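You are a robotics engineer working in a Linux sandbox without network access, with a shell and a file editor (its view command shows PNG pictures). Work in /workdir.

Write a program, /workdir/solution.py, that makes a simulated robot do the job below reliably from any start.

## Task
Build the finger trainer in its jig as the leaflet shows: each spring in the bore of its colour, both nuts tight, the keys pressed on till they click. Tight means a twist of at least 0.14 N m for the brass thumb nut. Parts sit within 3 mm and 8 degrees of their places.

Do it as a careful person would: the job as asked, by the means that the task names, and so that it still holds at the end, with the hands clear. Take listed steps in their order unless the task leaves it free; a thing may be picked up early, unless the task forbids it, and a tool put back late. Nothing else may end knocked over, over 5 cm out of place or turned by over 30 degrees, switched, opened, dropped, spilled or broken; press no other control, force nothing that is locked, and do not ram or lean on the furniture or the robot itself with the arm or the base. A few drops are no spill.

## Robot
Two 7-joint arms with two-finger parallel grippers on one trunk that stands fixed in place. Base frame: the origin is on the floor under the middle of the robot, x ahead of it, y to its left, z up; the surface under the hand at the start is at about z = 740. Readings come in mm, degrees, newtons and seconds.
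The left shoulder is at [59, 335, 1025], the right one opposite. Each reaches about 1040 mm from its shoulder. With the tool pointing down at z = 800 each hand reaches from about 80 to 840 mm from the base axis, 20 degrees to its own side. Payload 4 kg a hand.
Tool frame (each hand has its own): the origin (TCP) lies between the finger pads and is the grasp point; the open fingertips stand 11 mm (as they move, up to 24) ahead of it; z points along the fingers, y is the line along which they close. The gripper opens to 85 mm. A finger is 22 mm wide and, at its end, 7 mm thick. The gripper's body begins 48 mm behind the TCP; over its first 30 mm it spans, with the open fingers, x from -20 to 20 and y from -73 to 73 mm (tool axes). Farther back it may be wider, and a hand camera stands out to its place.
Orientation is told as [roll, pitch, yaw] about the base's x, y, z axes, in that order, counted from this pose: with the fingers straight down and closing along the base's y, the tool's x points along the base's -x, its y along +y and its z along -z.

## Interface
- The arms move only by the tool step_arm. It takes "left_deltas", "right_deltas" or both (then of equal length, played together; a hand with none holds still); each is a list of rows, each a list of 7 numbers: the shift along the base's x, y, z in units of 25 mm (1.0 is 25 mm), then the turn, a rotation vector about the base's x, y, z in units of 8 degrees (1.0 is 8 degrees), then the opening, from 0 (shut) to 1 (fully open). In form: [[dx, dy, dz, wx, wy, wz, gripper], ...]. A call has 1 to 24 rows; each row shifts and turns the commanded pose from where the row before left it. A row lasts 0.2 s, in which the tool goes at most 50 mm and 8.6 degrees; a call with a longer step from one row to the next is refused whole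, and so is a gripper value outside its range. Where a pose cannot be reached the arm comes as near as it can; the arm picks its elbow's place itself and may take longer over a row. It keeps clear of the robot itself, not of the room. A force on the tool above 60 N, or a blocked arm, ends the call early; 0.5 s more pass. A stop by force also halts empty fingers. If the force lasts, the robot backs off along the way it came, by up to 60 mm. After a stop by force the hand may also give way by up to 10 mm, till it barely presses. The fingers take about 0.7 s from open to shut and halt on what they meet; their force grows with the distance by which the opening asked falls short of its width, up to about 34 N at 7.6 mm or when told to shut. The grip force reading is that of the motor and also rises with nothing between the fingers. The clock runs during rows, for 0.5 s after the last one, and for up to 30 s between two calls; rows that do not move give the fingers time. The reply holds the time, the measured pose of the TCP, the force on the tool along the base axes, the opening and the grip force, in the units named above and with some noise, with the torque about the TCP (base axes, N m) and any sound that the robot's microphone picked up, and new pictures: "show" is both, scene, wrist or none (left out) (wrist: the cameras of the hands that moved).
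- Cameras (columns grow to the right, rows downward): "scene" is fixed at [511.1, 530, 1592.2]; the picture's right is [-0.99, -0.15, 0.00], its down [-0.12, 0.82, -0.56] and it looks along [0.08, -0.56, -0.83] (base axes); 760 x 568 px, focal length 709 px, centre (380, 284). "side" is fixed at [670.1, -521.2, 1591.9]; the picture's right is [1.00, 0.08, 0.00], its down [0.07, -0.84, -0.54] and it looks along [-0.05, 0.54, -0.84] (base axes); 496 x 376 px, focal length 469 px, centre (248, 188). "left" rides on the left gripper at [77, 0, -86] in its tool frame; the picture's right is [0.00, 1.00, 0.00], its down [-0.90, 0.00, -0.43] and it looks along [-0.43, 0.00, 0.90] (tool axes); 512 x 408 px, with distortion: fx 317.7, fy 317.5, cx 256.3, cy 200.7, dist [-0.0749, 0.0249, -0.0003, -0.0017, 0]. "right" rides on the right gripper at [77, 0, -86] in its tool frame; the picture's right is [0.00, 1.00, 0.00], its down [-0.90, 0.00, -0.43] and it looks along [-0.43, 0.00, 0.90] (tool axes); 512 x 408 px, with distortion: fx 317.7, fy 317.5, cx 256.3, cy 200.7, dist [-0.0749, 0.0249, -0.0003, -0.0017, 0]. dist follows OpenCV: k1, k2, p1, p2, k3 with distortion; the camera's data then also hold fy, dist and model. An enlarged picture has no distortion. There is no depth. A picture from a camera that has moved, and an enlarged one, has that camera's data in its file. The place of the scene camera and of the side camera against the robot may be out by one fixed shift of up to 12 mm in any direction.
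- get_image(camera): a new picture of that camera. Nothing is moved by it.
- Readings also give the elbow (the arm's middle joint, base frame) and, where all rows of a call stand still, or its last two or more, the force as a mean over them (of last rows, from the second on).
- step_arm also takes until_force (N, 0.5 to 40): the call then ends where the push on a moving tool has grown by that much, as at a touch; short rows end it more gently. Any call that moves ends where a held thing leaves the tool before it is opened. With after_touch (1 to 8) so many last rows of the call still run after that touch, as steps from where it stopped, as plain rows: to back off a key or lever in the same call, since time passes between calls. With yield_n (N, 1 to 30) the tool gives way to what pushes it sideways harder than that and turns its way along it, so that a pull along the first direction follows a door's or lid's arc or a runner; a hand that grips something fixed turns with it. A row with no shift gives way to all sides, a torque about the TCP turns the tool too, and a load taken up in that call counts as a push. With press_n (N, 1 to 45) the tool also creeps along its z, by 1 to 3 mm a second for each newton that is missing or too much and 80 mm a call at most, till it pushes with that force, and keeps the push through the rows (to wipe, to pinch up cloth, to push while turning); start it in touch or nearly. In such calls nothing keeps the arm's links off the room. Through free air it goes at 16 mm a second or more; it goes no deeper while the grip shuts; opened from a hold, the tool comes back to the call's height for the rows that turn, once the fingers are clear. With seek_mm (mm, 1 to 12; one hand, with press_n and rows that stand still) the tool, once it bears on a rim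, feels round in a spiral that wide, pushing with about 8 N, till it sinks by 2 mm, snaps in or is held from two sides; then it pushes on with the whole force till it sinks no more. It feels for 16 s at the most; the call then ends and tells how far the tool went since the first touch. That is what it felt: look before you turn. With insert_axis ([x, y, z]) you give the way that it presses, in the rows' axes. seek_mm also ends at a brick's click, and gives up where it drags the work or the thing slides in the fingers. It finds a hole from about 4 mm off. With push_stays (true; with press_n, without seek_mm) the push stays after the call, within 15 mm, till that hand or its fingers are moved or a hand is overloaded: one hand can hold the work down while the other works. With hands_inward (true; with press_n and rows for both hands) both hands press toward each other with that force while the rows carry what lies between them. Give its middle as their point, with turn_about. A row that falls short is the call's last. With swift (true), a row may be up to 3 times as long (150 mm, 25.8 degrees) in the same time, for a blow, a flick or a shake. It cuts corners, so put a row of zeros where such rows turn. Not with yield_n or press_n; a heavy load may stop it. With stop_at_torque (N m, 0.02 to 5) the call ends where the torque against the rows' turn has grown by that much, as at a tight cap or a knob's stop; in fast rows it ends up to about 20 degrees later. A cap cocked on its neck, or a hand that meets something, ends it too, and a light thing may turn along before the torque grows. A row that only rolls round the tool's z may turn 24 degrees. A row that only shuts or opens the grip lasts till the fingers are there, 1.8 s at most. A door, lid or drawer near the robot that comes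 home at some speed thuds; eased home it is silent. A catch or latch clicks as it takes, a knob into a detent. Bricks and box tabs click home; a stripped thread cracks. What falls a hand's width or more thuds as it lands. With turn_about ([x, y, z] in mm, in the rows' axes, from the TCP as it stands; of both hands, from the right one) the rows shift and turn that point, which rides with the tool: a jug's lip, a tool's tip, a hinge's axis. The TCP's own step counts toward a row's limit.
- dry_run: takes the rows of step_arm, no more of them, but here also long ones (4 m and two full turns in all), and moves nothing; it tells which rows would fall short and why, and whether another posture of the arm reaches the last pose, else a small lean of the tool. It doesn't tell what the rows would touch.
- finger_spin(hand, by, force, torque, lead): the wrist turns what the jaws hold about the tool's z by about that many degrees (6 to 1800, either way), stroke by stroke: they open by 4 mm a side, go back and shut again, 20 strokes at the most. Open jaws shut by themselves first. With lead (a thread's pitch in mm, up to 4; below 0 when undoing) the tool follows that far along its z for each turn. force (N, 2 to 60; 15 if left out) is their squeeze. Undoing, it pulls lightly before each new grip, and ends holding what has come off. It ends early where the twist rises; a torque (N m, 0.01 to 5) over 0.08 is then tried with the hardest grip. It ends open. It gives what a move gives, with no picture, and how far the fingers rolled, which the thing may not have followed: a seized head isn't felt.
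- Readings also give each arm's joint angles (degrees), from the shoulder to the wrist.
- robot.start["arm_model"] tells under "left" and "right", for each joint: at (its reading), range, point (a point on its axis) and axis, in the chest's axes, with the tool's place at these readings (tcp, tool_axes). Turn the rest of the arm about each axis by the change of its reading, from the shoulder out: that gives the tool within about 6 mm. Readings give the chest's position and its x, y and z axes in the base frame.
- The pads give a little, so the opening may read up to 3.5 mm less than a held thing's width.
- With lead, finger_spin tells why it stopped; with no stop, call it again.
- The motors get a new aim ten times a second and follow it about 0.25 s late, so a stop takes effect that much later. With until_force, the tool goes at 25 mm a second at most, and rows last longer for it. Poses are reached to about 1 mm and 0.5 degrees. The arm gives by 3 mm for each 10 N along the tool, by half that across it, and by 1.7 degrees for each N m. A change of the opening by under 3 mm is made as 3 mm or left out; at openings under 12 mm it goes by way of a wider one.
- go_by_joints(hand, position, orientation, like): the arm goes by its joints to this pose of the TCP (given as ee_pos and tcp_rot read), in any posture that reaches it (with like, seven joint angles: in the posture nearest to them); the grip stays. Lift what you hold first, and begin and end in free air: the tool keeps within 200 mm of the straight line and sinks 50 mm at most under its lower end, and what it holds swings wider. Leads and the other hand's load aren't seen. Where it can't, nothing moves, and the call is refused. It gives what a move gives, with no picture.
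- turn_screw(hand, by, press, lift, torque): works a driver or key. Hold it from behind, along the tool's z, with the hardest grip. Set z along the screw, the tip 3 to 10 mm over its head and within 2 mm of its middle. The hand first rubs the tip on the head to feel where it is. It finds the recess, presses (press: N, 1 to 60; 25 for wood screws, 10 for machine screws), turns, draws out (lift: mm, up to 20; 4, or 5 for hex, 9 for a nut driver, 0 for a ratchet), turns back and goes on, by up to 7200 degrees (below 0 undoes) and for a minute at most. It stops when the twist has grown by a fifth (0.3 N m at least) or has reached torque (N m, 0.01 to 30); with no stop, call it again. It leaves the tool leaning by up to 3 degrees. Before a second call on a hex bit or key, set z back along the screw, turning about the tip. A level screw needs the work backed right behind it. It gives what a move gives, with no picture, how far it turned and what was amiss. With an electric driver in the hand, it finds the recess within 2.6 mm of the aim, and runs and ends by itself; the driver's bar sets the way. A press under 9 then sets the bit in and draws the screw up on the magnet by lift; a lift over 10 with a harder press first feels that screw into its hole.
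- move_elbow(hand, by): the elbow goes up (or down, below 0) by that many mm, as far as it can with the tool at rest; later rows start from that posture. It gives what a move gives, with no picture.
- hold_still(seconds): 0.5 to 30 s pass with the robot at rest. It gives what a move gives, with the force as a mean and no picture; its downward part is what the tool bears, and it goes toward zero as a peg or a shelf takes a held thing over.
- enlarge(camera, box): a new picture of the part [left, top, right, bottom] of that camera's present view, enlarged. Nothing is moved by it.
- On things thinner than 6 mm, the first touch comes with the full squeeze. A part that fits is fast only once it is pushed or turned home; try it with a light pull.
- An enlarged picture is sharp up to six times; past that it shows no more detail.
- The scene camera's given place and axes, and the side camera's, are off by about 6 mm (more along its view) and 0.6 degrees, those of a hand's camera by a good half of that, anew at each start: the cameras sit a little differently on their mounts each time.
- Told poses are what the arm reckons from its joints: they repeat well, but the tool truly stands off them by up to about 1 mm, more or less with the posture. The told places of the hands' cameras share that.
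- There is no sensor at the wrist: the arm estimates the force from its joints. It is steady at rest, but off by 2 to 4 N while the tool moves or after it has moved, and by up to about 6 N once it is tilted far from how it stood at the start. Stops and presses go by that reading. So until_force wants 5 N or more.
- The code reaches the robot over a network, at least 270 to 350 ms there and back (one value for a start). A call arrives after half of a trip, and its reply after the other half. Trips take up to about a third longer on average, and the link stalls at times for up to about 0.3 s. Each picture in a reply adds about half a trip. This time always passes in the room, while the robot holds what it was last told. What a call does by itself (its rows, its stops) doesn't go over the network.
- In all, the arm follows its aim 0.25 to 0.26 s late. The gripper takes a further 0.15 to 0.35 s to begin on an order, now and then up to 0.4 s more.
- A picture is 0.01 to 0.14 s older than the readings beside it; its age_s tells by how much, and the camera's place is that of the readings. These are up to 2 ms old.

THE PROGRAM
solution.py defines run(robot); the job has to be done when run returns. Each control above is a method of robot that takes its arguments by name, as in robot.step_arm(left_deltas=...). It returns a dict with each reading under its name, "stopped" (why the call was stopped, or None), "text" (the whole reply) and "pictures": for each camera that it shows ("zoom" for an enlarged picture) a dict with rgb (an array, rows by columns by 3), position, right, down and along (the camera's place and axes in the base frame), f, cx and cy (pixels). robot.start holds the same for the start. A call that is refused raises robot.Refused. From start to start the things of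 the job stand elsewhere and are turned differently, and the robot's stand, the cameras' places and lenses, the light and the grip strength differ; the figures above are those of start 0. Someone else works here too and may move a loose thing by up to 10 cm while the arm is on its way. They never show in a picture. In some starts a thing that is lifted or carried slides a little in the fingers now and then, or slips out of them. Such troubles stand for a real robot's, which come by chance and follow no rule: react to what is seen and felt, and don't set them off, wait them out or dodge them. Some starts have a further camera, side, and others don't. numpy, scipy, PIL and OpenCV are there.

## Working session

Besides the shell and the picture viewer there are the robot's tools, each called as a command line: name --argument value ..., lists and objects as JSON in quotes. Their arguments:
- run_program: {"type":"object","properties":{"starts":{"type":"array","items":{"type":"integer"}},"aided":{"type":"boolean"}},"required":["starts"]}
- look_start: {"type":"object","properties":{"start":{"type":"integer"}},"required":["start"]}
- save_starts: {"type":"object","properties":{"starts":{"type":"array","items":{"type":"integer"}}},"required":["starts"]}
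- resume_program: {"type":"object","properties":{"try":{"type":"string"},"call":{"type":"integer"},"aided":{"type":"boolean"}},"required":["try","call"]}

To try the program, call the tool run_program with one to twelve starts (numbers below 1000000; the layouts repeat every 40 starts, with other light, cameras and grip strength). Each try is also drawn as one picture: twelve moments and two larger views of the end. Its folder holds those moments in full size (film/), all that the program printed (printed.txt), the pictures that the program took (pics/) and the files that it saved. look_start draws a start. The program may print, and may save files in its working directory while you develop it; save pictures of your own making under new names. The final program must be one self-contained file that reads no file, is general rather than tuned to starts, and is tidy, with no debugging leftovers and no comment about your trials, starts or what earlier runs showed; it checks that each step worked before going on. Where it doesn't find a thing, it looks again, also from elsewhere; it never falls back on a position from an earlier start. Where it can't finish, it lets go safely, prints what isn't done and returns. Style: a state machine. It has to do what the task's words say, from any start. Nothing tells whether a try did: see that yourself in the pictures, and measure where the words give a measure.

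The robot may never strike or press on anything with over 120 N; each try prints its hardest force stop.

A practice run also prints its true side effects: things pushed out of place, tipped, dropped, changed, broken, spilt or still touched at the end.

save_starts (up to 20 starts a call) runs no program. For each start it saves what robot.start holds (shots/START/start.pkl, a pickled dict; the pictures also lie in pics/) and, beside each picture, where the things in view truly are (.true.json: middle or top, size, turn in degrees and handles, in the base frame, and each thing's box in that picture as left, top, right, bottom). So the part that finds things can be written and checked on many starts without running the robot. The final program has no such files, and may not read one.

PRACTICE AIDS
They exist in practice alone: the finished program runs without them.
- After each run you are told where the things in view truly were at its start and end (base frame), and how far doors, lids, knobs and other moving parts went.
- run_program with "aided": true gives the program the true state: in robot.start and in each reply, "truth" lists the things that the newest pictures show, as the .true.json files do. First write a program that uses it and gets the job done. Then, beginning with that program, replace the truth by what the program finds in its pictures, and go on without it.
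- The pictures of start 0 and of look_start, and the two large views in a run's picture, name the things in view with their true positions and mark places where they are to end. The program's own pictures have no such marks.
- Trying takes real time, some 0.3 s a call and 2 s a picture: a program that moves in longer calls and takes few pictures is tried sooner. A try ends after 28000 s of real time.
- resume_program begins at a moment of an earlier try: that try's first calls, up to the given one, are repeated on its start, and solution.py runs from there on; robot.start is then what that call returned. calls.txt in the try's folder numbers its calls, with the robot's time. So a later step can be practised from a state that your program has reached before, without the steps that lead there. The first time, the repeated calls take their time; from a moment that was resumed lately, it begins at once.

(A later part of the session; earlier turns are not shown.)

View /workdir/view/s0.png

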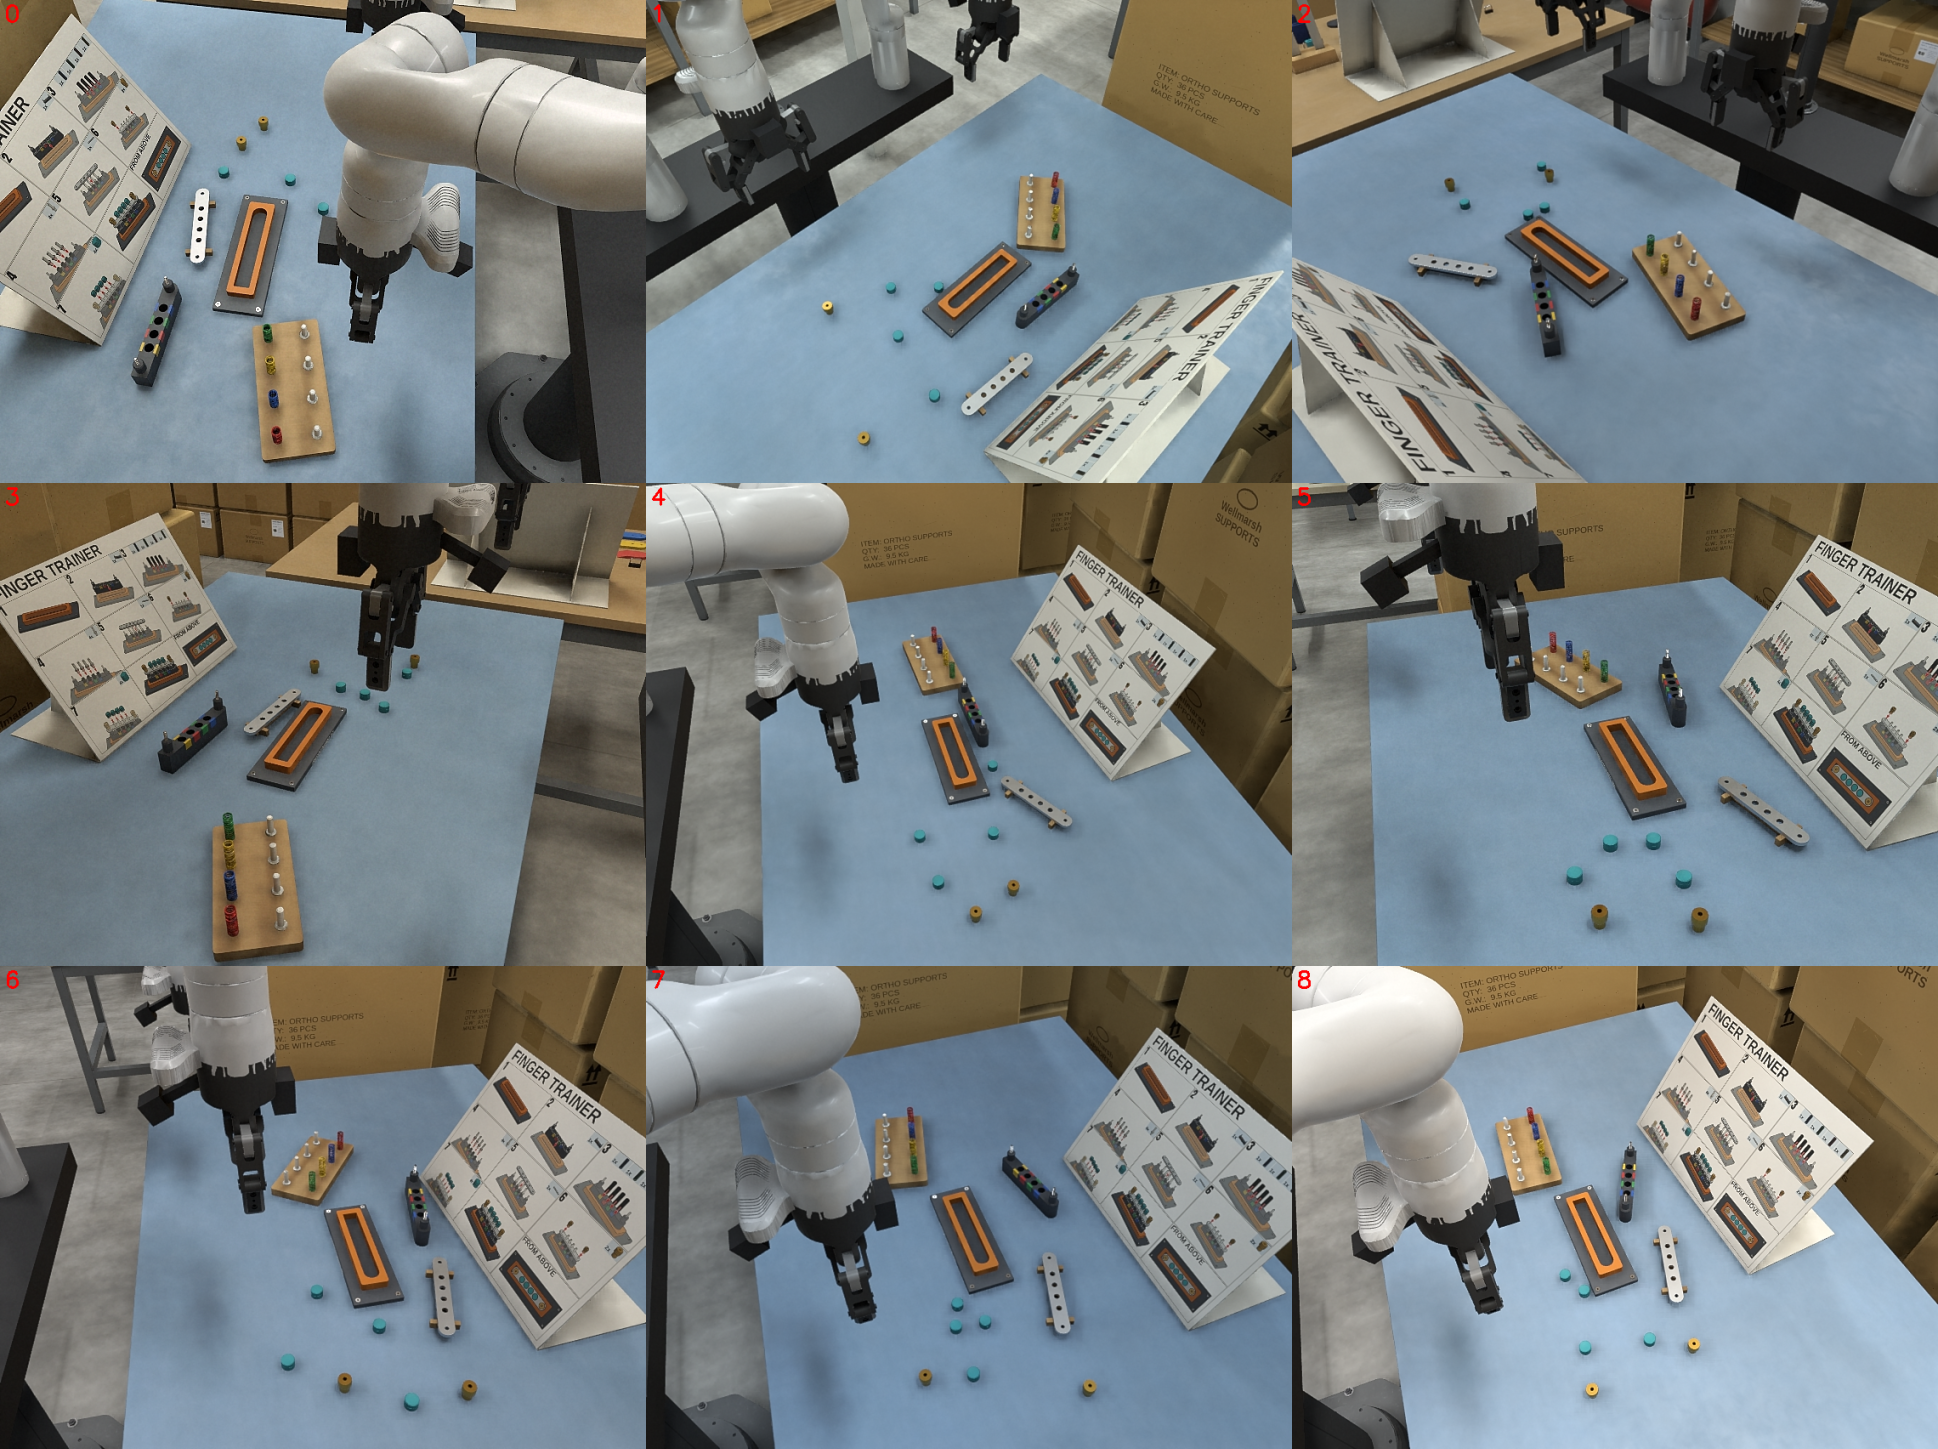

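View /workdir/view/leaf0.png

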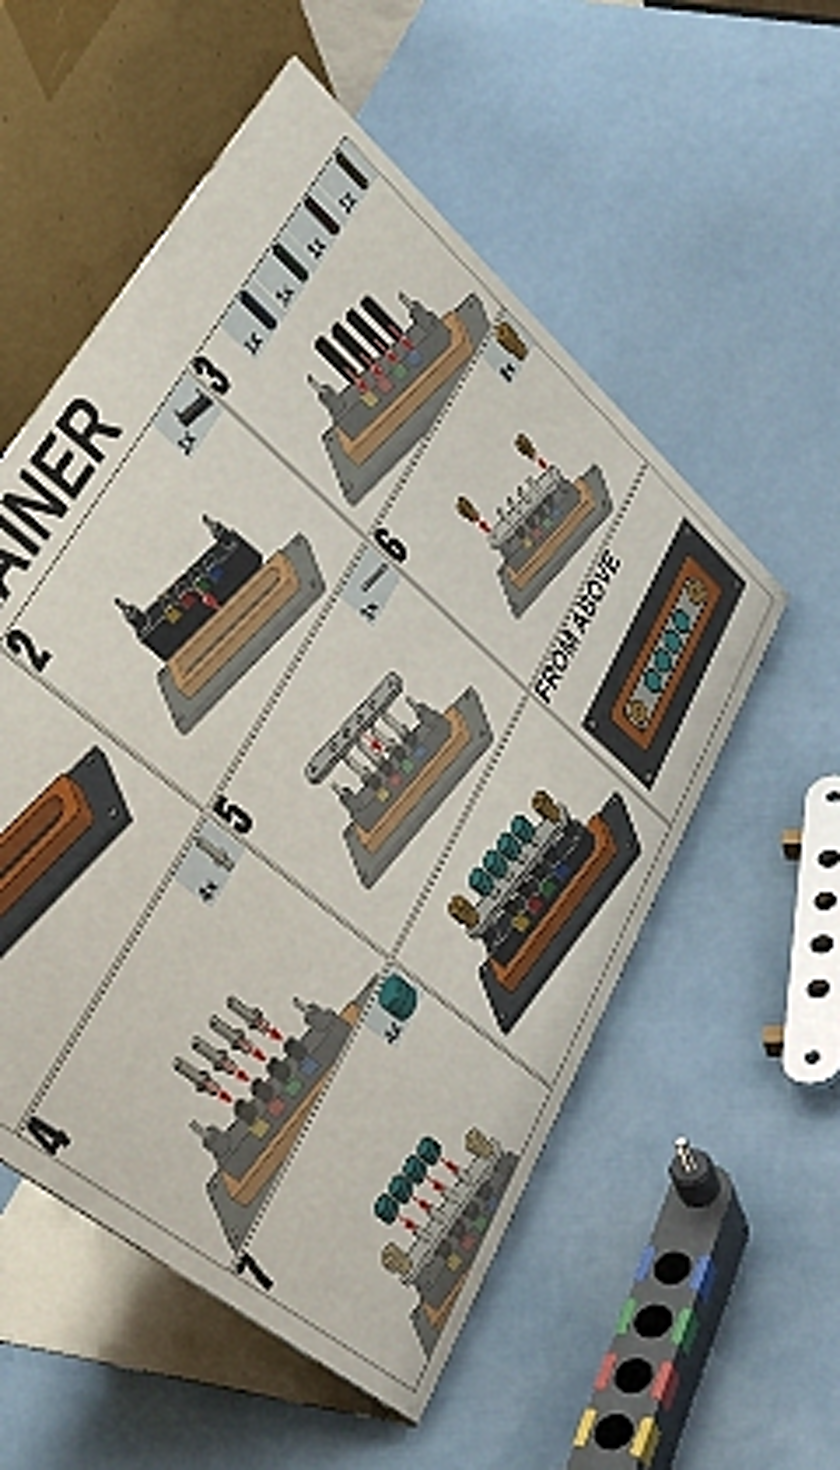

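```bash
cd /workdir; cat > stats.py <<'EOF'
import json,glob,collections,numpy as np
def truth(i):
    return json.load(open(f'shots/{i}/pics/000_scene.true.json'))['things']
if __name__=='__main__':
  S=collections.defaultdict(list)
  for i in range(40):
    T=truth(i)
    s=''
    for t in T:
        S[t['name']].append(t['centre']+t['size']+[t['yaw']])
        if t['name'][0:3] in('bla','sil','red','gre'): s+=f" {t['name'][:5]} {t['centre']} {t['yaw']}"
    print(i,len(T),s)
  for k,v in S.items():
    v=np.array(v); print(k,len(v),v.min(0),v.max(0))
EOF
python3 stats.py; cat shots/1/pics/000_left.true.json | head -c 1500
```

```text
0 16  black [807.0, 170.0, 775.0] -91.0 silve [797.0, -35.0, 755.0] -79.0 red s [601.0, 300.0, 776.0] -74.0 green [642.0, 156.0, 776.0] -74.0
1 16  black [816.0, 66.0, 775.0] -94.0 silve [861.0, -123.0, 755.0] -95.0 red s [641.0, 310.0, 776.0] -51.0 green [735.0, 192.0, 776.0] -51.0
2 16  black [801.0, 72.0, 775.0] -121.0 silve [849.0, -107.0, 755.0] -58.0 red s [653.0, 245.0, 776.0] -111.0 green [599.0, 105.0, 776.0] -111.0
3 16  black [857.0, 64.0, 775.0] -96.0 silve [773.0, -55.0, 755.0] -99.0 red s [621.0, 375.0, 776.0] -60.0 green [696.0, 245.0, 776.0] -60.0
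4 16  black [767.0, 87.0, 775.0] -89.0 silve [811.0, -159.0, 755.0] -59.0 red s [753.0, 378.0, 776.0] -88.0 green [759.0, 228.0, 776.0] -88.0
5 16  black [829.0, 143.0, 775.0] -104.0 silve [826.0, -163.0, 755.0] -73.0 red s [674.0, 363.0, 776.0] -67.0 green [732.0, 224.0, 776.0] -67.0
6 16  black [824.0, 70.0, 775.0] -102.0 silve [797.0, -126.0, 755.0] -107.0 red s [733.0, 294.0, 776.0] -124.0 green [650.0, 169.0, 776.0] -124.0
7 16  black [847.0, 68.0, 775.0] -77.0 silve [792.0, -164.0, 755.0] -106.0 red s [682.0, 324.0, 776.0] -103.0 green [650.0, 177.0, 776.0] -103.0
8 16  black [802.0, 79.0, 775.0] -117.0 silve [803.0, -109.0, 755.0] -107.0 red s [679.0, 320.0, 776.0] -94.0 green [668.0, 171.0, 776.0] -94.0
9 16  black [783.0, 171.0, 775.0] -105.0 silve [819.0, -23.0, 755.0] -105.0 red s [657.0, 220.0, 776.0] -127.0 green [566.0, 100.0, 776.0] -127.0
10 16  black [848.0, 148.0, 775.0] -89.0 silve [835.0, -63.0, 755.0] -100.0 red s [596.0, 342.0, 776.0] -91.0 green [592.0, 192.0, 776.0] -91.0
11 16  black [780.0, 163.0, 775.0] -65.0 silve [798.0, -125.0, 755.0] -92.0 red s [651.0, 285.0, 776.0] -117.0 green [584.0, 151.0, 776.0] -117.0
12 16  black [837.0, 155.0, 775.0] -90.0 silve [832.0, -148.0, 755.0] -71.0 red s [615.0, 268.0, 776.0] -90.0 green [615.0, 118.0, 776.0] -90.0
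13 16  black [812.0, 63.0, 775.0] -96.0 silve [812.0, -116.0, 755.0] -86.0 red s [622.0, 216.0, 776.0] -92.0 green [616.0, 66.0, 776.0] -92.0
14 16  black [834.0, 82.0, 775.0] -97.0 silve [812.0, -139.0, 755.0] -61.0 red s [577.0, 355.0, 776.0] -60.0 green [650.0, 225.0, 776.0] -60.0
15 16  black [803.0, 112.0, 775.0] -86.0 silve [800.0, -84.0, 755.0] -88.0 red s [636.0, 328.0, 776.0] -59.0 green [712.0, 199.0, 776.0] -59.0
16 16  black [798.0, 120.0, 775.0] -71.0 silve [792.0, -187.0, 755.0] -79.0 red s [696.0, 372.0, 776.0] -91.0 green [693.0, 222.0, 776.0] -91.0
17 16  black [790.0, 66.0, 775.0] -78.0 silve [791.0, -119.0, 755.0] -94.0 red s [646.0, 316.0, 776.0] -98.0 green [625.0, 168.0, 776.0] -98.0
18 16  black [810.0, 150.0, 775.0] -85.0 silve [793.0, -65.0, 755.0] -111.0 red s [671.0, 286.0, 776.0] -113.0 green [612.0, 148.0, 776.0] -113.0
19 16  black [812.0, 76.0, 775.0] -97.0 silve [828.0, -158.0, 755.0] -96.0 red s [593.0, 367.0, 776.0] -67.0 green [652.0, 229.0, 776.0] -67.0
20 16  black [763.0, 144.0, 775.0] -98.0 silve [809.0, -29.0, 755.0] -71.0 red s [595.0, 348.0, 776.0] -66.0 green [656.0, 211.0, 776.0] -66.0
21 16  black [801.0, 94.0, 775.0] -61.0 silve [810.0, -159.0, 755.0] -91.0 red s [631.0, 379.0, 776.0] -69.0 green [685.0, 239.0, 776.0] -69.0
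22 16  black [742.0, 198.0, 775.0] -99.0 silve [816.0, -48.0, 755.0] -114.0 red s [662.0, 243.0, 776.0] -101.0 green [632.0, 96.0, 776.0] -101.0
23 16  black [804.0, 155.0, 775.0] -80.0 silve [795.0, -116.0, 755.0] -87.0 red s [639.0, 338.0, 776.0] -55.0 green [725.0, 215.0, 776.0] -55.0
24 16  black [850.0, 73.0, 775.0] -70.0 silve [813.0, -132.0, 755.0] -103.0 red s [758.0, 341.0, 776.0] -99.0 green [736.0, 193.0, 776.0] -99.0
25 16  black [787.0, 73.0, 775.0] -101.0 silve [803.0, -155.0, 755.0] -82.0 red s [649.0, 251.0, 776.0] -104.0 green [614.0, 105.0, 776.0] -104.0
26 16  black [872.0, 79.0, 775.0] -62.0 silve [808.0, -159.0, 755.0] -104.0 red s [744.0, 360.0, 776.0] -109.0 green [694.0, 218.0, 776.0] -109.0
27 16  black [835.0, 95.0, 775.0] -107.0 silve [802.0, -171.0, 755.0] -76.0 red s [750.0, 378.0, 776.0] -100.0 green [723.0, 230.0, 776.0] -100.0
28 16  black [843.0, 103.0, 775.0] -61.0 silve [837.0, -99.0, 755.0] -111.0 red s [642.0, 356.0, 776.0] -87.0 green [651.0, 206.0, 776.0] -87.0
29 16  black [781.0, 116.0, 775.0] -85.0 silve [816.0, -85.0, 755.0] -93.0 red s [698.0, 323.0, 776.0] -99.0 green [673.0, 175.0, 776.0] -99.0
30 16  black [764.0, 163.0, 775.0] -83.0 silve [778.0, -144.0, 755.0] -94.0 red s [638.0, 318.0, 776.0] -85.0 green [653.0, 169.0, 776.0] -85.0
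31 16  black [752.0, 150.0, 775.0] -86.0 silve [800.0, -66.0, 755.0] -110.0 red s [673.0, 293.0, 776.0] -105.0 green [635.0, 147.0, 776.0] -105.0
32 16  black [808.0, 152.0, 775.0] -86.0 silve [807.0, -121.0, 755.0] -67.0 red s [728.0, 301.0, 776.0] -88.0 green [733.0, 151.0, 776.0] -88.0
33 16  black [743.0, 196.0, 775.0] -88.0 silve [831.0, -39.0, 755.0] -93.0 red s [627.0, 262.0, 776.0] -114.0 green [566.0, 125.0, 776.0] -114.0
34 16  black [814.0, 95.0, 775.0] -87.0 silve [800.0, -173.0, 755.0] -95.0 red s [745.0, 386.0, 776.0] -83.0 green [764.0, 238.0, 776.0] -83.0
35 16  black [789.0, 137.0, 775.0] -116.0 silve [821.0, -50.0, 755.0] -70.0 red s [623.0, 251.0, 776.0] -105.0 green [584.0, 107.0, 776.0] -105.0
36 16  black [820.0, 158.0, 775.0] -107.0 silve [800.0, -55.0, 755.0] -106.0 red s [685.0, 353.0, 776.0] -86.0 green [696.0, 204.0, 776.0] -86.0
37 16  black [818.0, 157.0, 775.0] -91.0 silve [811.0, -90.0, 755.0] -97.0 red s [706.0, 318.0, 776.0] -71.0 green [754.0, 175.0, 776.0] -71.0
38 16  black [826.0, 149.0, 775.0] -75.0 silve [807.0, -97.0, 755.0] -91.0 red s [667.0, 320.0, 776.0] -62.0 green [738.0, 188.0, 776.0] -62.0
39 16  black [816.0, 64.0, 775.0] -75.0 silve [803.0, -132.0, 755.0] -104.0 red s [763.0, 373.0, 776.0] -93.0 green [757.0, 224.0, 776.0] -93.0
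black trainer frame 40 [ 742.   63.  775.  156.   24.   70. -121.] [872. 198. 775. 156.  24.  70. -61.]
silver guide plate 40 [ 773. -187.  755.  156.   24.    6. -114.] [861. -23. 755. 156.  24.   6. -58.]
yellow spring 40 [ 586.  116.  776.   13.   13.   40. -127.] [759. 288. 776.  13.  13.  40. -51.]
white plunger 160 [ 517.   69.  765.   15.   15.   42. -127.] [710. 388. 765.  15.  15.  42. -51.]
red spring 40 [ 577.  216.  776.   13.   13.   40. -127.] [763. 386. 776.  13.  13.  40. -51.]
green spring 40 [ 566.   66.  776.   13.   13.   40. -127.] [764. 245. 776.  13.  13.  40. -51.]
blue spring 40 [ 594.  166.  776.   13.   13.   40. -127.] [761. 337. 776.  13.  13.  40. -51.]
teal finger key 160 [ 532. -292.  747.   19.   19.   14. -129.] [839. -50. 747.  19.  19.  14. -51.]
brass thumb nut 80 [ 535. -355.  752.   19.   19.   24. -130.] [ 788. -166.  752.   19.   19.   24.  -53.]
{"time_s": 0.0, "things": [{"name": "black trainer frame", "centre": [816.0, 66.0, 775.0], "size": [156.0, 24.0, 70.0], "yaw": -94.0, "tilt": 0, "foot_top_z": [740.0, 810.0], "box": [134, 318, 201, 365]}, {"name": "silver guide plate", "centre": [861.0, -123.0, 755.0], "size": [156.0, 24.0, 6.0], "yaw": -95.0, "tilt": 0, "foot_top_z": [752.0, 758.0], "box": [0, 338, 42, 351]}, {"name": "yellow spring", "centre": [703.0, 231.0, 776.0], "size": [13.0, 13.0, 40.0], "yaw": -51.0, "tilt": 0, "foot_top_z": [756.0, 796.0], "box": [248, 273, 259, 300]}, {"name": "white plunger", "centre": [599.0, 276.0, 765.0], "size": [15.0, 15.0, 42.0], "yaw": -51.0, "tilt": 0, "foot_top_z": [744.0, 786.0], "box": [282, 208, 294, 226]}, {"name": "red spring", "centre": [641.0, 310.0, 776.0], "size": [13.0, 13.0, 40.0], "yaw": -51.0, "tilt": 0, "foot_top_z": [756.0, 796.0], "box": [307, 236, 322, 261]}, {"name":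 "white plunger", "centre": [630.0, 237.0, 765.0], "size": [15.0, 15.0, 42.0], "yaw": -51.0, "tilt": 0, "foot_top_z": [744.0, 786.0], "box": [252, 228, 263, 247]}, {"name": "green spring", "centre": [735.0, 192.0, 776.0], "size": [13.0, 13.0, 40.0], "yaw": -51.0, "tilt": 0, "foot_top_z": [756.0, 796.0], "box": [220, 290, 231, 317]}, {"name": "white plunger", "centre": [661.0, 198.0, 765.0], "size": [15.0, 15.0, 42.0], "yaw": -51.0, "tilt": 0, "foot_top_z": [744.0, 786.0], "box": [223, 248, 235, 267]}, {"name": "blue spring", "centre": [672.0, 270.0, 776.0], "size": [13.0, 13.0, 40.0], "yaw": 
```

View /workdir/view/s2.png

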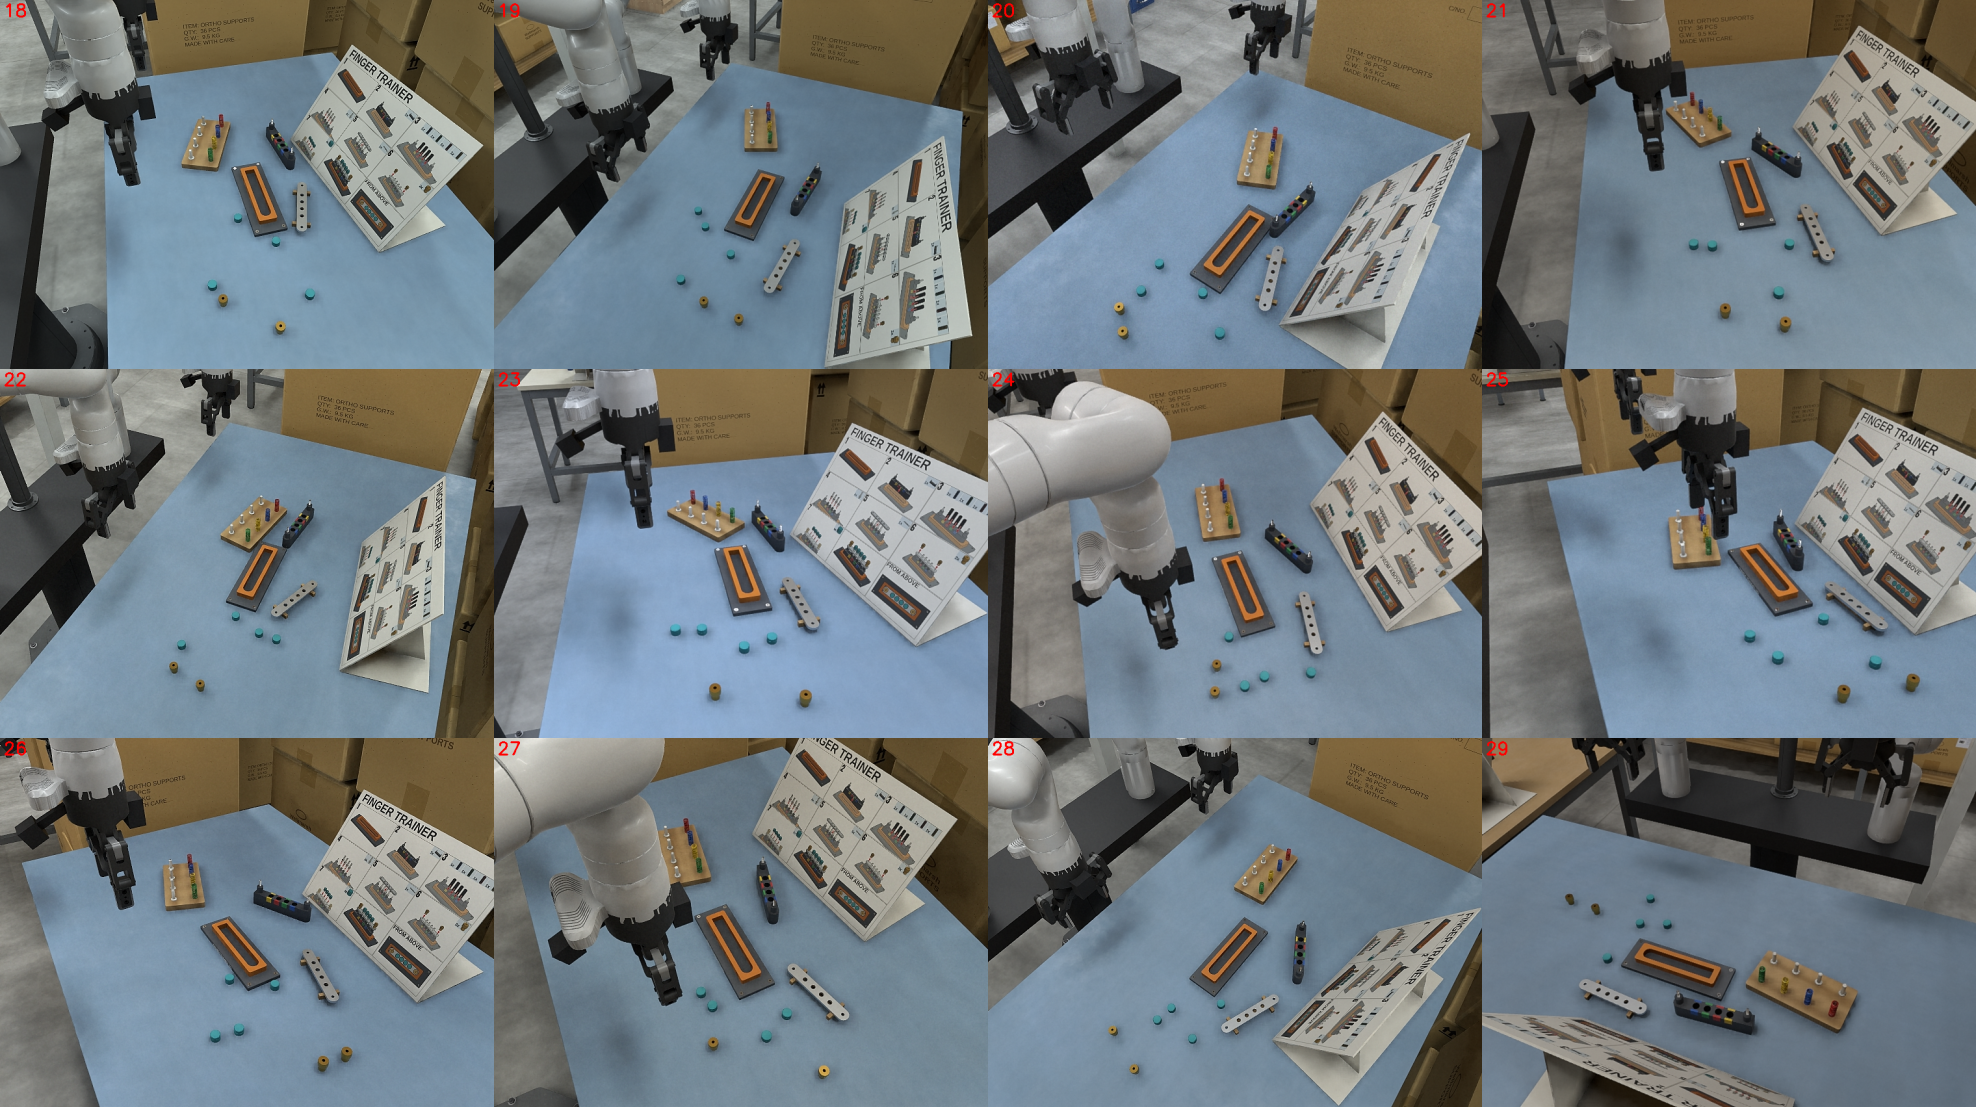

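```bash
cd /workdir; cat > solution.py <<'EOF'
import numpy as np, cv2, pickle, os, time
from scipy.spatial.transform import Rotation as Rot
R0=np.diag([-1.,1,-1])
def tool_R(rpy): return Rot.from_euler('xyz',rpy,degrees=True).as_matrix()@R0
class B:
    def __init__(s,robot): s.r=robot; s.last=robot.start; s.g={'left':1.,'right':1.}; s.n=0
    def pose(s,h): return np.array(s.last[h+'_ee_pos']),tool_R(s.last[h+'_tcp_rot'])
    def move(s,h,p,rpy,**kw):
        p0,R=s.pose(h); d=np.array(p,float)-p0
        w=Rot.from_matrix(tool_R(rpy)@R.T).as_rotvec(degrees=True)
        n=int(max(2,np.ceil(np.linalg.norm(d)/30),np.ceil(np.linalg.norm(w)/7)))
        rows=[list(d/n/25)+list(w/n/8)+[s.g[h]]]*n
        for i in range(0,n,24):
            s.last=s.r.step_arm(**{h+'_deltas':rows[i:i+24]},**kw)
        print(h,p,rpy,'->',s.last[h+'_ee_pos'],s.last[h+'_tcp_rot'],s.last['stopped'],s.last['time'])
    def snap(s,cam,box=None):
        r=s.r.get_image(camera=cam) if box is None else s.r.enlarge(camera=cam,box=box)
        p=list(r['pictures'].values())[0]
        print(cam,box,{k:(v.shape if k=='rgb' else v) for k,v in p.items()}, r.get('time'))
        return r
def run(robot):
    print(os.getcwd(),os.listdir('.'))
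    print([m for m in dir(robot) if not m.startswith('_')])
    b=B(robot)
    b.move('left',[500,350,1000],[0,0,0])
    print(b.last['text'])
    b.move('right',[640,0,1020],[0,-35,0])
    r=b.snap('right'); print(r.keys(), r['text'])
    r=b.snap('right',[100,0,412,250]); print(r.keys(), r['text'])
    for bx in ([100,30,260,160],[250,30,410,160],[100,130,260,260],[250,130,410,260],[100,230,260,360],[250,230,410,360]):
        b.snap('right',bx)
    b.move('right',[690,20,860],[0,0,0])
    b.snap('right')
    b.snap('right',[100,80,412,330])
    b.move('right',[780,-35,850],[0,0,0])
    b.snap('right')
    b.snap('right',[100,80,412,330])
    b.move('right',[760,-230,850],[0,0,0])
    b.snap('right')
    b.snap('right',[200,120,328,222])
    b.move('left',[800,170,900],[0,0,0])
    b.snap('left')
    b.snap('left',[100,80,412,330])
    b.move('left',[610,230,880],[0,0,0])
    b.snap('left')
    b.snap('left',[100,80,412,330])
    b.snap('side',[200,60,300,160])
    b.snap('side',[290,80,380,170])
    b.snap('side',[270,250,340,350])
EOF
```

```text
(no output)
```

run_program --starts '[0]' --aided true

```text
start 0: the program ran to its end; ended at 29 s after 28 calls; force stops 0; side effects: none; picture: runs/003_start0/film.png
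truly, at the start (base frame, mm): black trainer frame middle [807.0, 170.0, 775.0], turned -91.0 degrees; silver guide plate middle [797.0, -35.0, 755.0], turned -79.0 degrees; yellow spring middle [628.0, 204.0, 776.0], turned -74.0 degrees; white plunger middle [549.0, 286.0, 765.0], turned -74.0 degrees; red spring middle [601.0, 300.0, 776.0], turned -74.0 degrees; white plunger middle [562.0, 238.0, 765.0], turned -74.0 degrees; green spring middle [642.0, 156.0, 776.0], turned -74.0 degrees; white plunger middle [576.0, 190.0, 765.0], turned -74.0 degrees; blue spring middle [614.0, 252.0, 776.0], turned -74.0 degrees; white plunger middle [590.0, 141.0, 765.0], turned -74.0 degrees; teal finger key middle [596.0, -106.0, 747.0], turned -119.0 degrees; teal finger key middle [558.0, -187.0, 747.0], turned -97.0 degrees; teal finger key middle [665.0, -162.0, 747.0], turned -90.0 degrees; teal finger key middle [787.0, -161.0, 747.0], turned -117.0 degrees; brass thumb nut middle [769.0, -230.0, 752.0], turned -82.0 degrees; brass thumb nut middle [739.0, -288.0, 752.0], turned -107.0 degrees
truly, at the end (base frame, mm): black trainer frame middle [807.0, 170.0, 775.0], turned -91.0 degrees; silver guide plate middle [797.0, -35.0, 755.0], turned -79.0 degrees; yellow spring middle [628.0, 204.0, 776.0], turned -74.0 degrees; white plunger middle [549.0, 286.0, 765.0], turned -74.0 degrees; red spring middle [601.0, 300.0, 776.0], turned -74.0 degrees; white plunger middle [562.0, 238.0, 765.0], turned -74.0 degrees; green spring middle [642.0, 156.0, 776.0], turned -74.0 degrees; white plunger middle [576.0, 190.0, 765.0], turned -74.0 degrees; blue spring middle [614.0, 252.0, 776.0], turned -74.0 degrees; white plunger middle [590.0, 141.0, 765.0], turned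 -74.0 degrees; teal finger key middle [596.0, -106.0, 747.0], turned -119.0 degrees; teal finger key middle [558.0, -187.0, 747.0], turned -97.0 degrees; teal finger key middle [665.0, -162.0, 747.0], turned -90.0 degrees; teal finger key middle [787.0, -161.0, 747.0], turned -117.0 degrees; brass thumb nut middle [769.0, -230.0, 752.0], turned -82.0 degrees; brass thumb nut middle [739.0, -288.0, 752.0], turned -107.0 degrees
.4295]), 'along': array([ 0.4295,  0.0042, -0.9031]), 'f': 1261.0, 'cx': 224.4, 'cy': 323.8, 'age_s': 0.029, 'rgb': (410, 512, 3)} None
left [800, 170, 900] [0, 0, 0] -> [755.0, 194.8, 913.8] [-0.1, -0.1, -0.1] None 22.3
left None {'position': array([ 679. ,  195.4, 1000.1]), 'right': array([ 1.2e-03,  1.0e+00, -5.0e-04]), 'down': array([ 9.019e-01, -9.000e-04,  4.321e-01]), 'along': array([ 0.4321, -0.001 , -0.9019]), 'f': 317.7, 'cx': 256.3, 'cy': 200.7, 'fy': 317.5, 'dist': array([-0.0749,  0.0249, -0.0003, -0.0017,  0.    ]), 'model': 'radial', 'age_s': 0.037, 'rgb': (408, 512, 3)} None
left [100, 80, 412, 330] {'position': array([ 679. ,  195.5, 1000.4]), 'right': array([ 1.3e-03,  1.0e+00, -7.0e-04]), 'down': array([ 9.017e-01, -9.000e-04,  4.324e-01]), 'along': array([ 0.4324, -0.0012, -0.9017]), 'f': 505.3, 'cx': 255.6, 'cy': 197.4, 'age_s': 0.028, 'rgb': (410, 512, 3)} None
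left [610, 230, 880] [0, 0, 0] -> [611.1, 229.8, 880.7] [0.0, 0.0, 0.0] None 26.5
left None {'position': array([534.9, 230.1, 967.1]), 'right': array([ 1.4e-03,  1.0e+00, -2.0e-04]), 'down': array([ 0.9022, -0.0011,  0.4313]), 'along': array([ 4.313e-01, -7.000e-04, -9.022e-01]), 'f': 317.7, 'cx': 256.3, 'cy': 200.7, 'fy': 317.5, 'dist': array([-0.0749,  0.0249, -0.0003, -0.0017,  0.    ]), 'model': 'radial', 'age_s': 0.039, 'rgb': (408, 512, 3)} None
left [100, 80, 412, 330] {'position': array([534.8, 230.1, 967.1]), 'right': array([ 1.3e-03,  1.0e+00, -3.0e-04]), 'down': array([ 0.9022, -0.0011,  0.4314]), 'along': array([ 4.314e-01, -8.000e-04, -9.022e-01]), 'f': 505.3, 'cx': 255.6, 'cy': 197.4, 'age_s': 0.03, 'rgb': (410, 512, 3)} None
side [200, 60, 300, 160] {'position': array([ 670.1, -521.2, 1591.9]), 'right': array([0.9965, 0.084 , 0.    ]), 'down': array([ 0.0707, -0.8382, -0.5408]), 'along': array([-0.0454,  0.5389, -0.8411]), 'f': 1762.7, 'cx': 240.5, 'cy': 481.3, 'age_s': 0.058, 'rgb': (376, 496, 3)} None
side [290, 80, 380, 170] {'position': array([ 670.1, -521.2, 1591.9]), 'right': array([0.9965, 0.084 , 0.    ]), 'down': array([ 0.0707, -0.8382, -0.5408]), 'along': array([-0.0454,  0.5389, -0.8411]), 'f': 1958.5, 'cx': -115.5, 'cy': 451.2, 'age_s': 0.039, 'rgb': (376, 496, 3)} None
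side [270, 250, 340, 350] {'position': array([ 670.1, -521.2, 1591.9]), 'right': array([0.9965, 0.084 , 0.    ]), 'down': array([ 0.0707, -0.8382, -0.5408]), 'along': array([-0.0454,  0.5389, -0.8411]), 'f': 1762.7, 'cx': 33.7, 'cy': -233.1, 'age_s': 0.097, 'rgb': (376, 496, 3)} None
```

```bash
cd /workdir; ls runs/003_start0 runs/003_start0/pics; cat runs/003_start0/calls.txt; grep -v "position': " runs/003_start0/printed.txt | cut -c1-600; grep -n "position': " runs/003_start0/printed.txt | head -4 | cut -c1-600
```

```text
runs/003_start0:
calls.txt
film
film.png
pics
printed.txt
solution.py

runs/003_start0/pics:
000_left.json
000_left.png
000_right.json
000_right.png
000_scene.json
000_scene.png
000_side.json
000_side.png
004_right.json
004_right.png
005_zoom.json
005_zoom.png
006_zoom.json
006_zoom.png
007_zoom.json
007_zoom.png
008_zoom.json
008_zoom.png
009_zoom.json
009_zoom.png
010_zoom.json
010_zoom.png
011_zoom.json
011_zoom.png
014_right.json
014_right.png
015_zoom.json
015_zoom.png
017_right.json
017_right.png
018_zoom.json
018_zoom.png
021_right.json
021_right.png
022_zoom.json
022_zoom.png
024_left.json
024_left.png
025_zoom.json
025_zoom.png
028_left.json
028_left.png
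029_zoom.json
029_zoom.png
030_zoom.json
030_zoom.png
031_zoom.json
031_zoom.png
033_zoom.json
033_zoom.png
1 1.9 s step_arm
2 5.0 s step_arm
3 5.4 s get_image
4 5.8 s enlarge
5 6.3 s enlarge
6 6.8 s enlarge
7 7.2 s enlarge
8 7.7 s enlarge
9 8.2 s enlarge
10 8.6 s enlarge
11 11.4 s step_arm
12 11.7 s get_image
13 12.2 s enlarge
14 14.2 s step_arm
15 14.5 s get_image
16 14.9 s enlarge
17 17.8 s step_arm
18 18.1 s get_image
19 18.6 s enlarge
20 22.3 s step_arm
21 22.7 s get_image
22 23.1 s enlarge
23 26.5 s step_arm
24 26.9 s get_image
25 27.3 s enlarge
26 27.9 s enlarge
27 28.3 s enlarge
28 28.8 s enlarge
/workdir/runs/003_start0 ['.link', 'solution.py', 'printed.txt', 'pics']
['Refused', 'start']
left [500, 350, 1000] [0, 0, 0] -> [499.3, 350.6, 999.9] [-0.1, -0.1, 0.0] None 1.9
time: 1.9
left_ee_pos: [499.3, 350.6, 999.9]
left_tcp_rot: [-0.1, -0.1, 0.0]
left_contact_force: [-0.7, -2.4, 0.1]
left_ft_torque: [0.5, -0.14, -0.03]
left_grip_width: 85.1
left_grip_force: 0.2
left_joint angles: [-36.0, 28.4, -50.9, 89.1, 22.5, 73.2, 162.0]
left_elbow: [214.0, 451.0, 1396.9]
right_ee_pos: [522.0, -149.6, 1010.9]
right_tcp_rot: [0.2, -0.1, 0.1]
right_contact_force: [0.4, 0.6, -0.7]
right_ft_torque: [-0.11, 0.04, -0.01]
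right_grip_width: 85.1
right_grip_force: 0.0
right_joint angles: [-2.3, 32.6, -40.6, 76.6, 20.9, 78.1, 142.1]
right_elbow: [283.0, -346.0, 1382.0]
left joints allow a turn about the tool's z of: [50.0, -360.0]
chest position: [0.0, 0.2, 1024.7]
chest axes: [[1.0, 0.0, 0.0], [0.0, 1.0, 0.0], [0.0, 0.0, 1.0]]
right [640, 0, 1020] [0, -35, 0] -> [640.9, -0.1, 1020.2] [-0.2, -34.9, 0.1] None 5.0
dict_keys(['stopped', 'text', 'taken', 'truth', 'pictures']) taken
dict_keys(['stopped', 'text', '1.58 times; it has an f, cx and cy of its own', 'truth', 'pictures']) 1.58 times; it has an f, cx and cy of its own
right [690, 20, 860] [0, 0, 0] -> [689.5, 20.2, 859.2] [0.2, 0.0, 0.0] None 11.4
right [780, -35, 850] [0, 0, 0] -> [695.6, 15.7, 858.7] [0.3, -0.4, 0.0] None 14.2
right [760, -230, 850] [0, 0, 0] -> [760.3, -229.5, 849.7] [0.4, 0.2, 0.2] None 17.8
left [800, 170, 900] [0, 0, 0] -> [755.0, 194.8, 913.8] [-0.1, -0.1, -0.1] None 22.3
left [610, 230, 880] [0, 0, 0] -> [611.1, 229.8, 880.7] [0.0, 0.0, 0.0] None 26.5
25:right None {'position': array([ 5.2850e+02, -4.0000e-01,  1.0473e+03]), 'right': array([ 8.0e-04,  1.0e+00, -1.9e-03]), 'down': array([0.4929, 0.0012, 0.8701]), 'along': array([ 0.8701, -0.0017, -0.4929]), 'f': 317.7, 'cx': 256.3, 'cy': 200.7, 'fy': 317.5, 'dist': array([-0.0749,  0.0249, -0.0003, -0.0017,  0.    ]), 'model': 'radial', 'age_s': 0.036, 'rgb': (408, 512, 3)} None
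27:right [100, 0, 412, 250] {'position': array([ 5.2850e+02, -4.0000e-01,  1.0473e+03]), 'right': array([ 9.e-04,  1.e+00, -2.e-03]), 'down': array([0.4929, 0.0012, 0.87  ]), 'along': array([ 0.87  , -0.0018, -0.4929]), 'f': 500.7, 'cx': 255.3, 'cy': 330.0, 'age_s': 0.037, 'rgb': (410, 512, 3)} None
29:right [100, 30, 260, 160] {'position': array([ 5.2850e+02, -4.0000e-01,  1.0472e+03]), 'right': array([ 9.e-04,  1.e+00, -2.e-03]), 'down': array([0.4931, 0.0013, 0.8699]), 'along': array([ 0.8699, -0.0018, -0.4931]), 'f': 959.2, 'cx': 493.3, 'cy': 532.6, 'age_s': 0.028, 'rgb': (410, 512, 3)} None
30:right [250, 30, 410, 160] {'position': array([ 5.2850e+02, -4.0000e-01,  1.0472e+03]), 'right': array([ 9.0e-04,  1.0e+00, -2.1e-03]), 'down': array([0.4931, 0.0013, 0.87  ]), 'along': array([ 0.87  , -0.0018, -0.4931]), 'f': 954.9, 'cx': 25.4, 'cy': 532.1, 'age_s': 0.02, 'rgb': (410, 512, 3)} None
```

View /workdir/runs/003_start0/film.png

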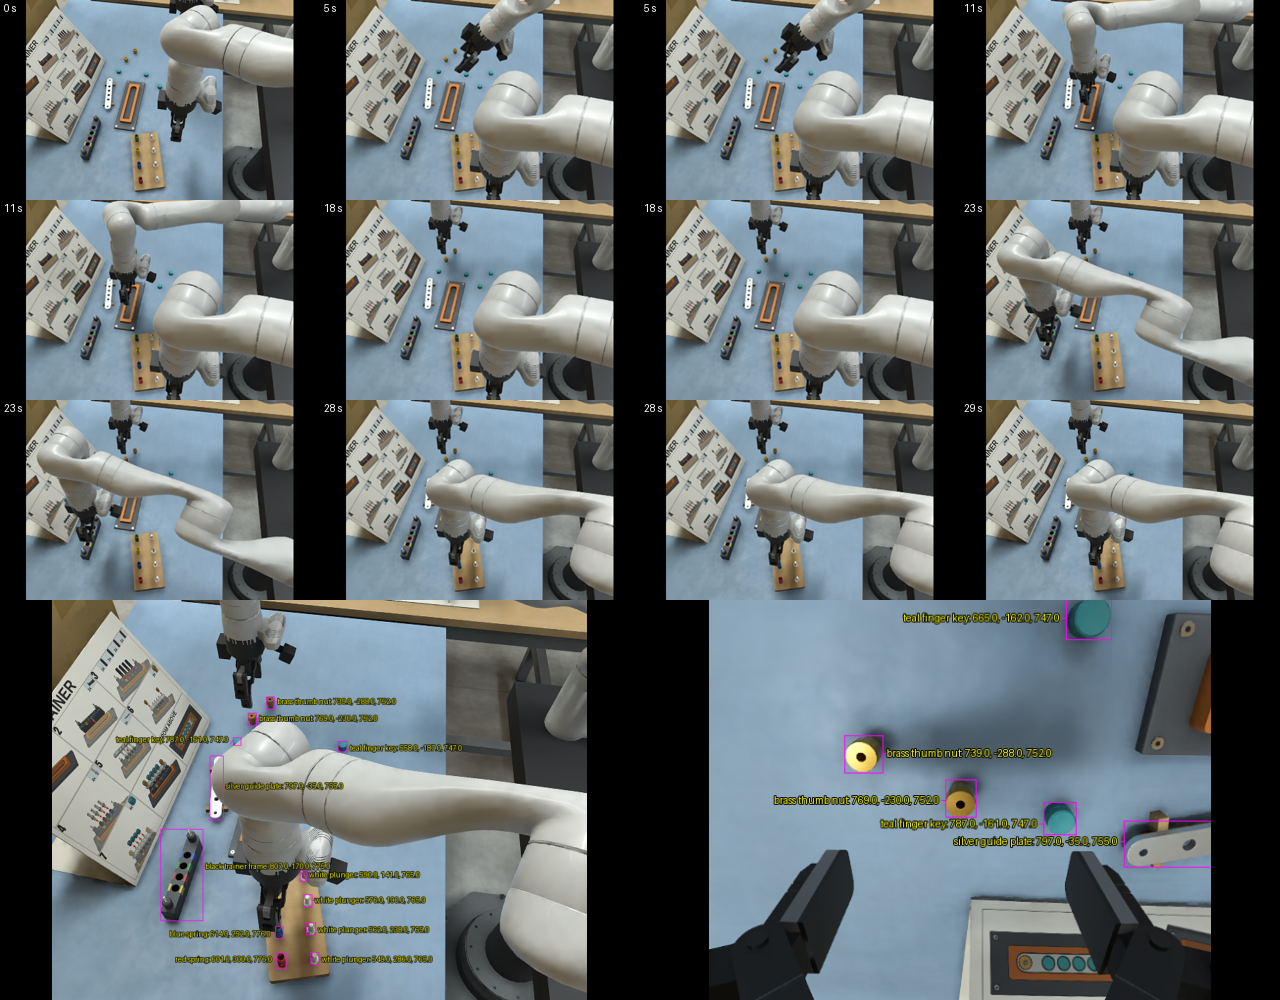

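```bash
cd /workdir; cat > mont.py <<'EOF'
import sys,cv2,numpy as np,glob
def mont(files,out,cols=3,rot=False,scale=1.0,label=True):
    ims=[]
    for f in files:
        im=cv2.imread(f)
        if rot: im=im[::-1,::-1].copy()
        c=np.zeros((410,512,3),np.uint8)
        s=min(1,410/im.shape[0],512/im.shape[1])
        if s<1: im=cv2.resize(im,None,fx=s,fy=s,interpolation=cv2.INTER_AREA)
        c[:im.shape[0],:im.shape[1]]=im[:410,:512]
        if label: cv2.putText(c,f.split('/')[-1][:-4],(3,16),0,0.55,(0,0,255),2)
        ims.append(c)
    while len(ims)%cols: ims.append(np.zeros_like(ims[0]))
    M=np.vstack([np.hstack(ims[i:i+cols]) for i in range(0,len(ims),cols)])
    if scale!=1: M=cv2.resize(M,None,fx=scale,fy=scale,interpolation=cv2.INTER_AREA if scale<1 else cv2.INTER_CUBIC)
    cv2.imwrite(out,M)
if __name__=='__main__':
    import argparse
    a=argparse.ArgumentParser(); a.add_argument('out'); a.add_argument('files',nargs='+'); a.add_argument('-c',type=int,default=3); a.add_argument('-r',action='store_true'); a.add_argument('-s',type=float,default=1)
    a=a.parse_args(); mont(a.files,a.out,a.c,a.r,a.s)
EOF
P=runs/003_start0/pics; python3 mont.py view/a.png $P/011_zoom.png $P/010_zoom.png $P/009_zoom.png $P/008_zoom.png $P/007_zoom.png $P/006_zoom.png -c 2 -r -s 1.2; python3 mont.py view/b.png $P/004_right.png $P/014_right.png $P/015_zoom.png $P/022_zoom.png $P/024_left.png $P/025_zoom.png $P/028_left.png $P/029_zoom.png $P/033_zoom.png
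```

```text
(no output)
```

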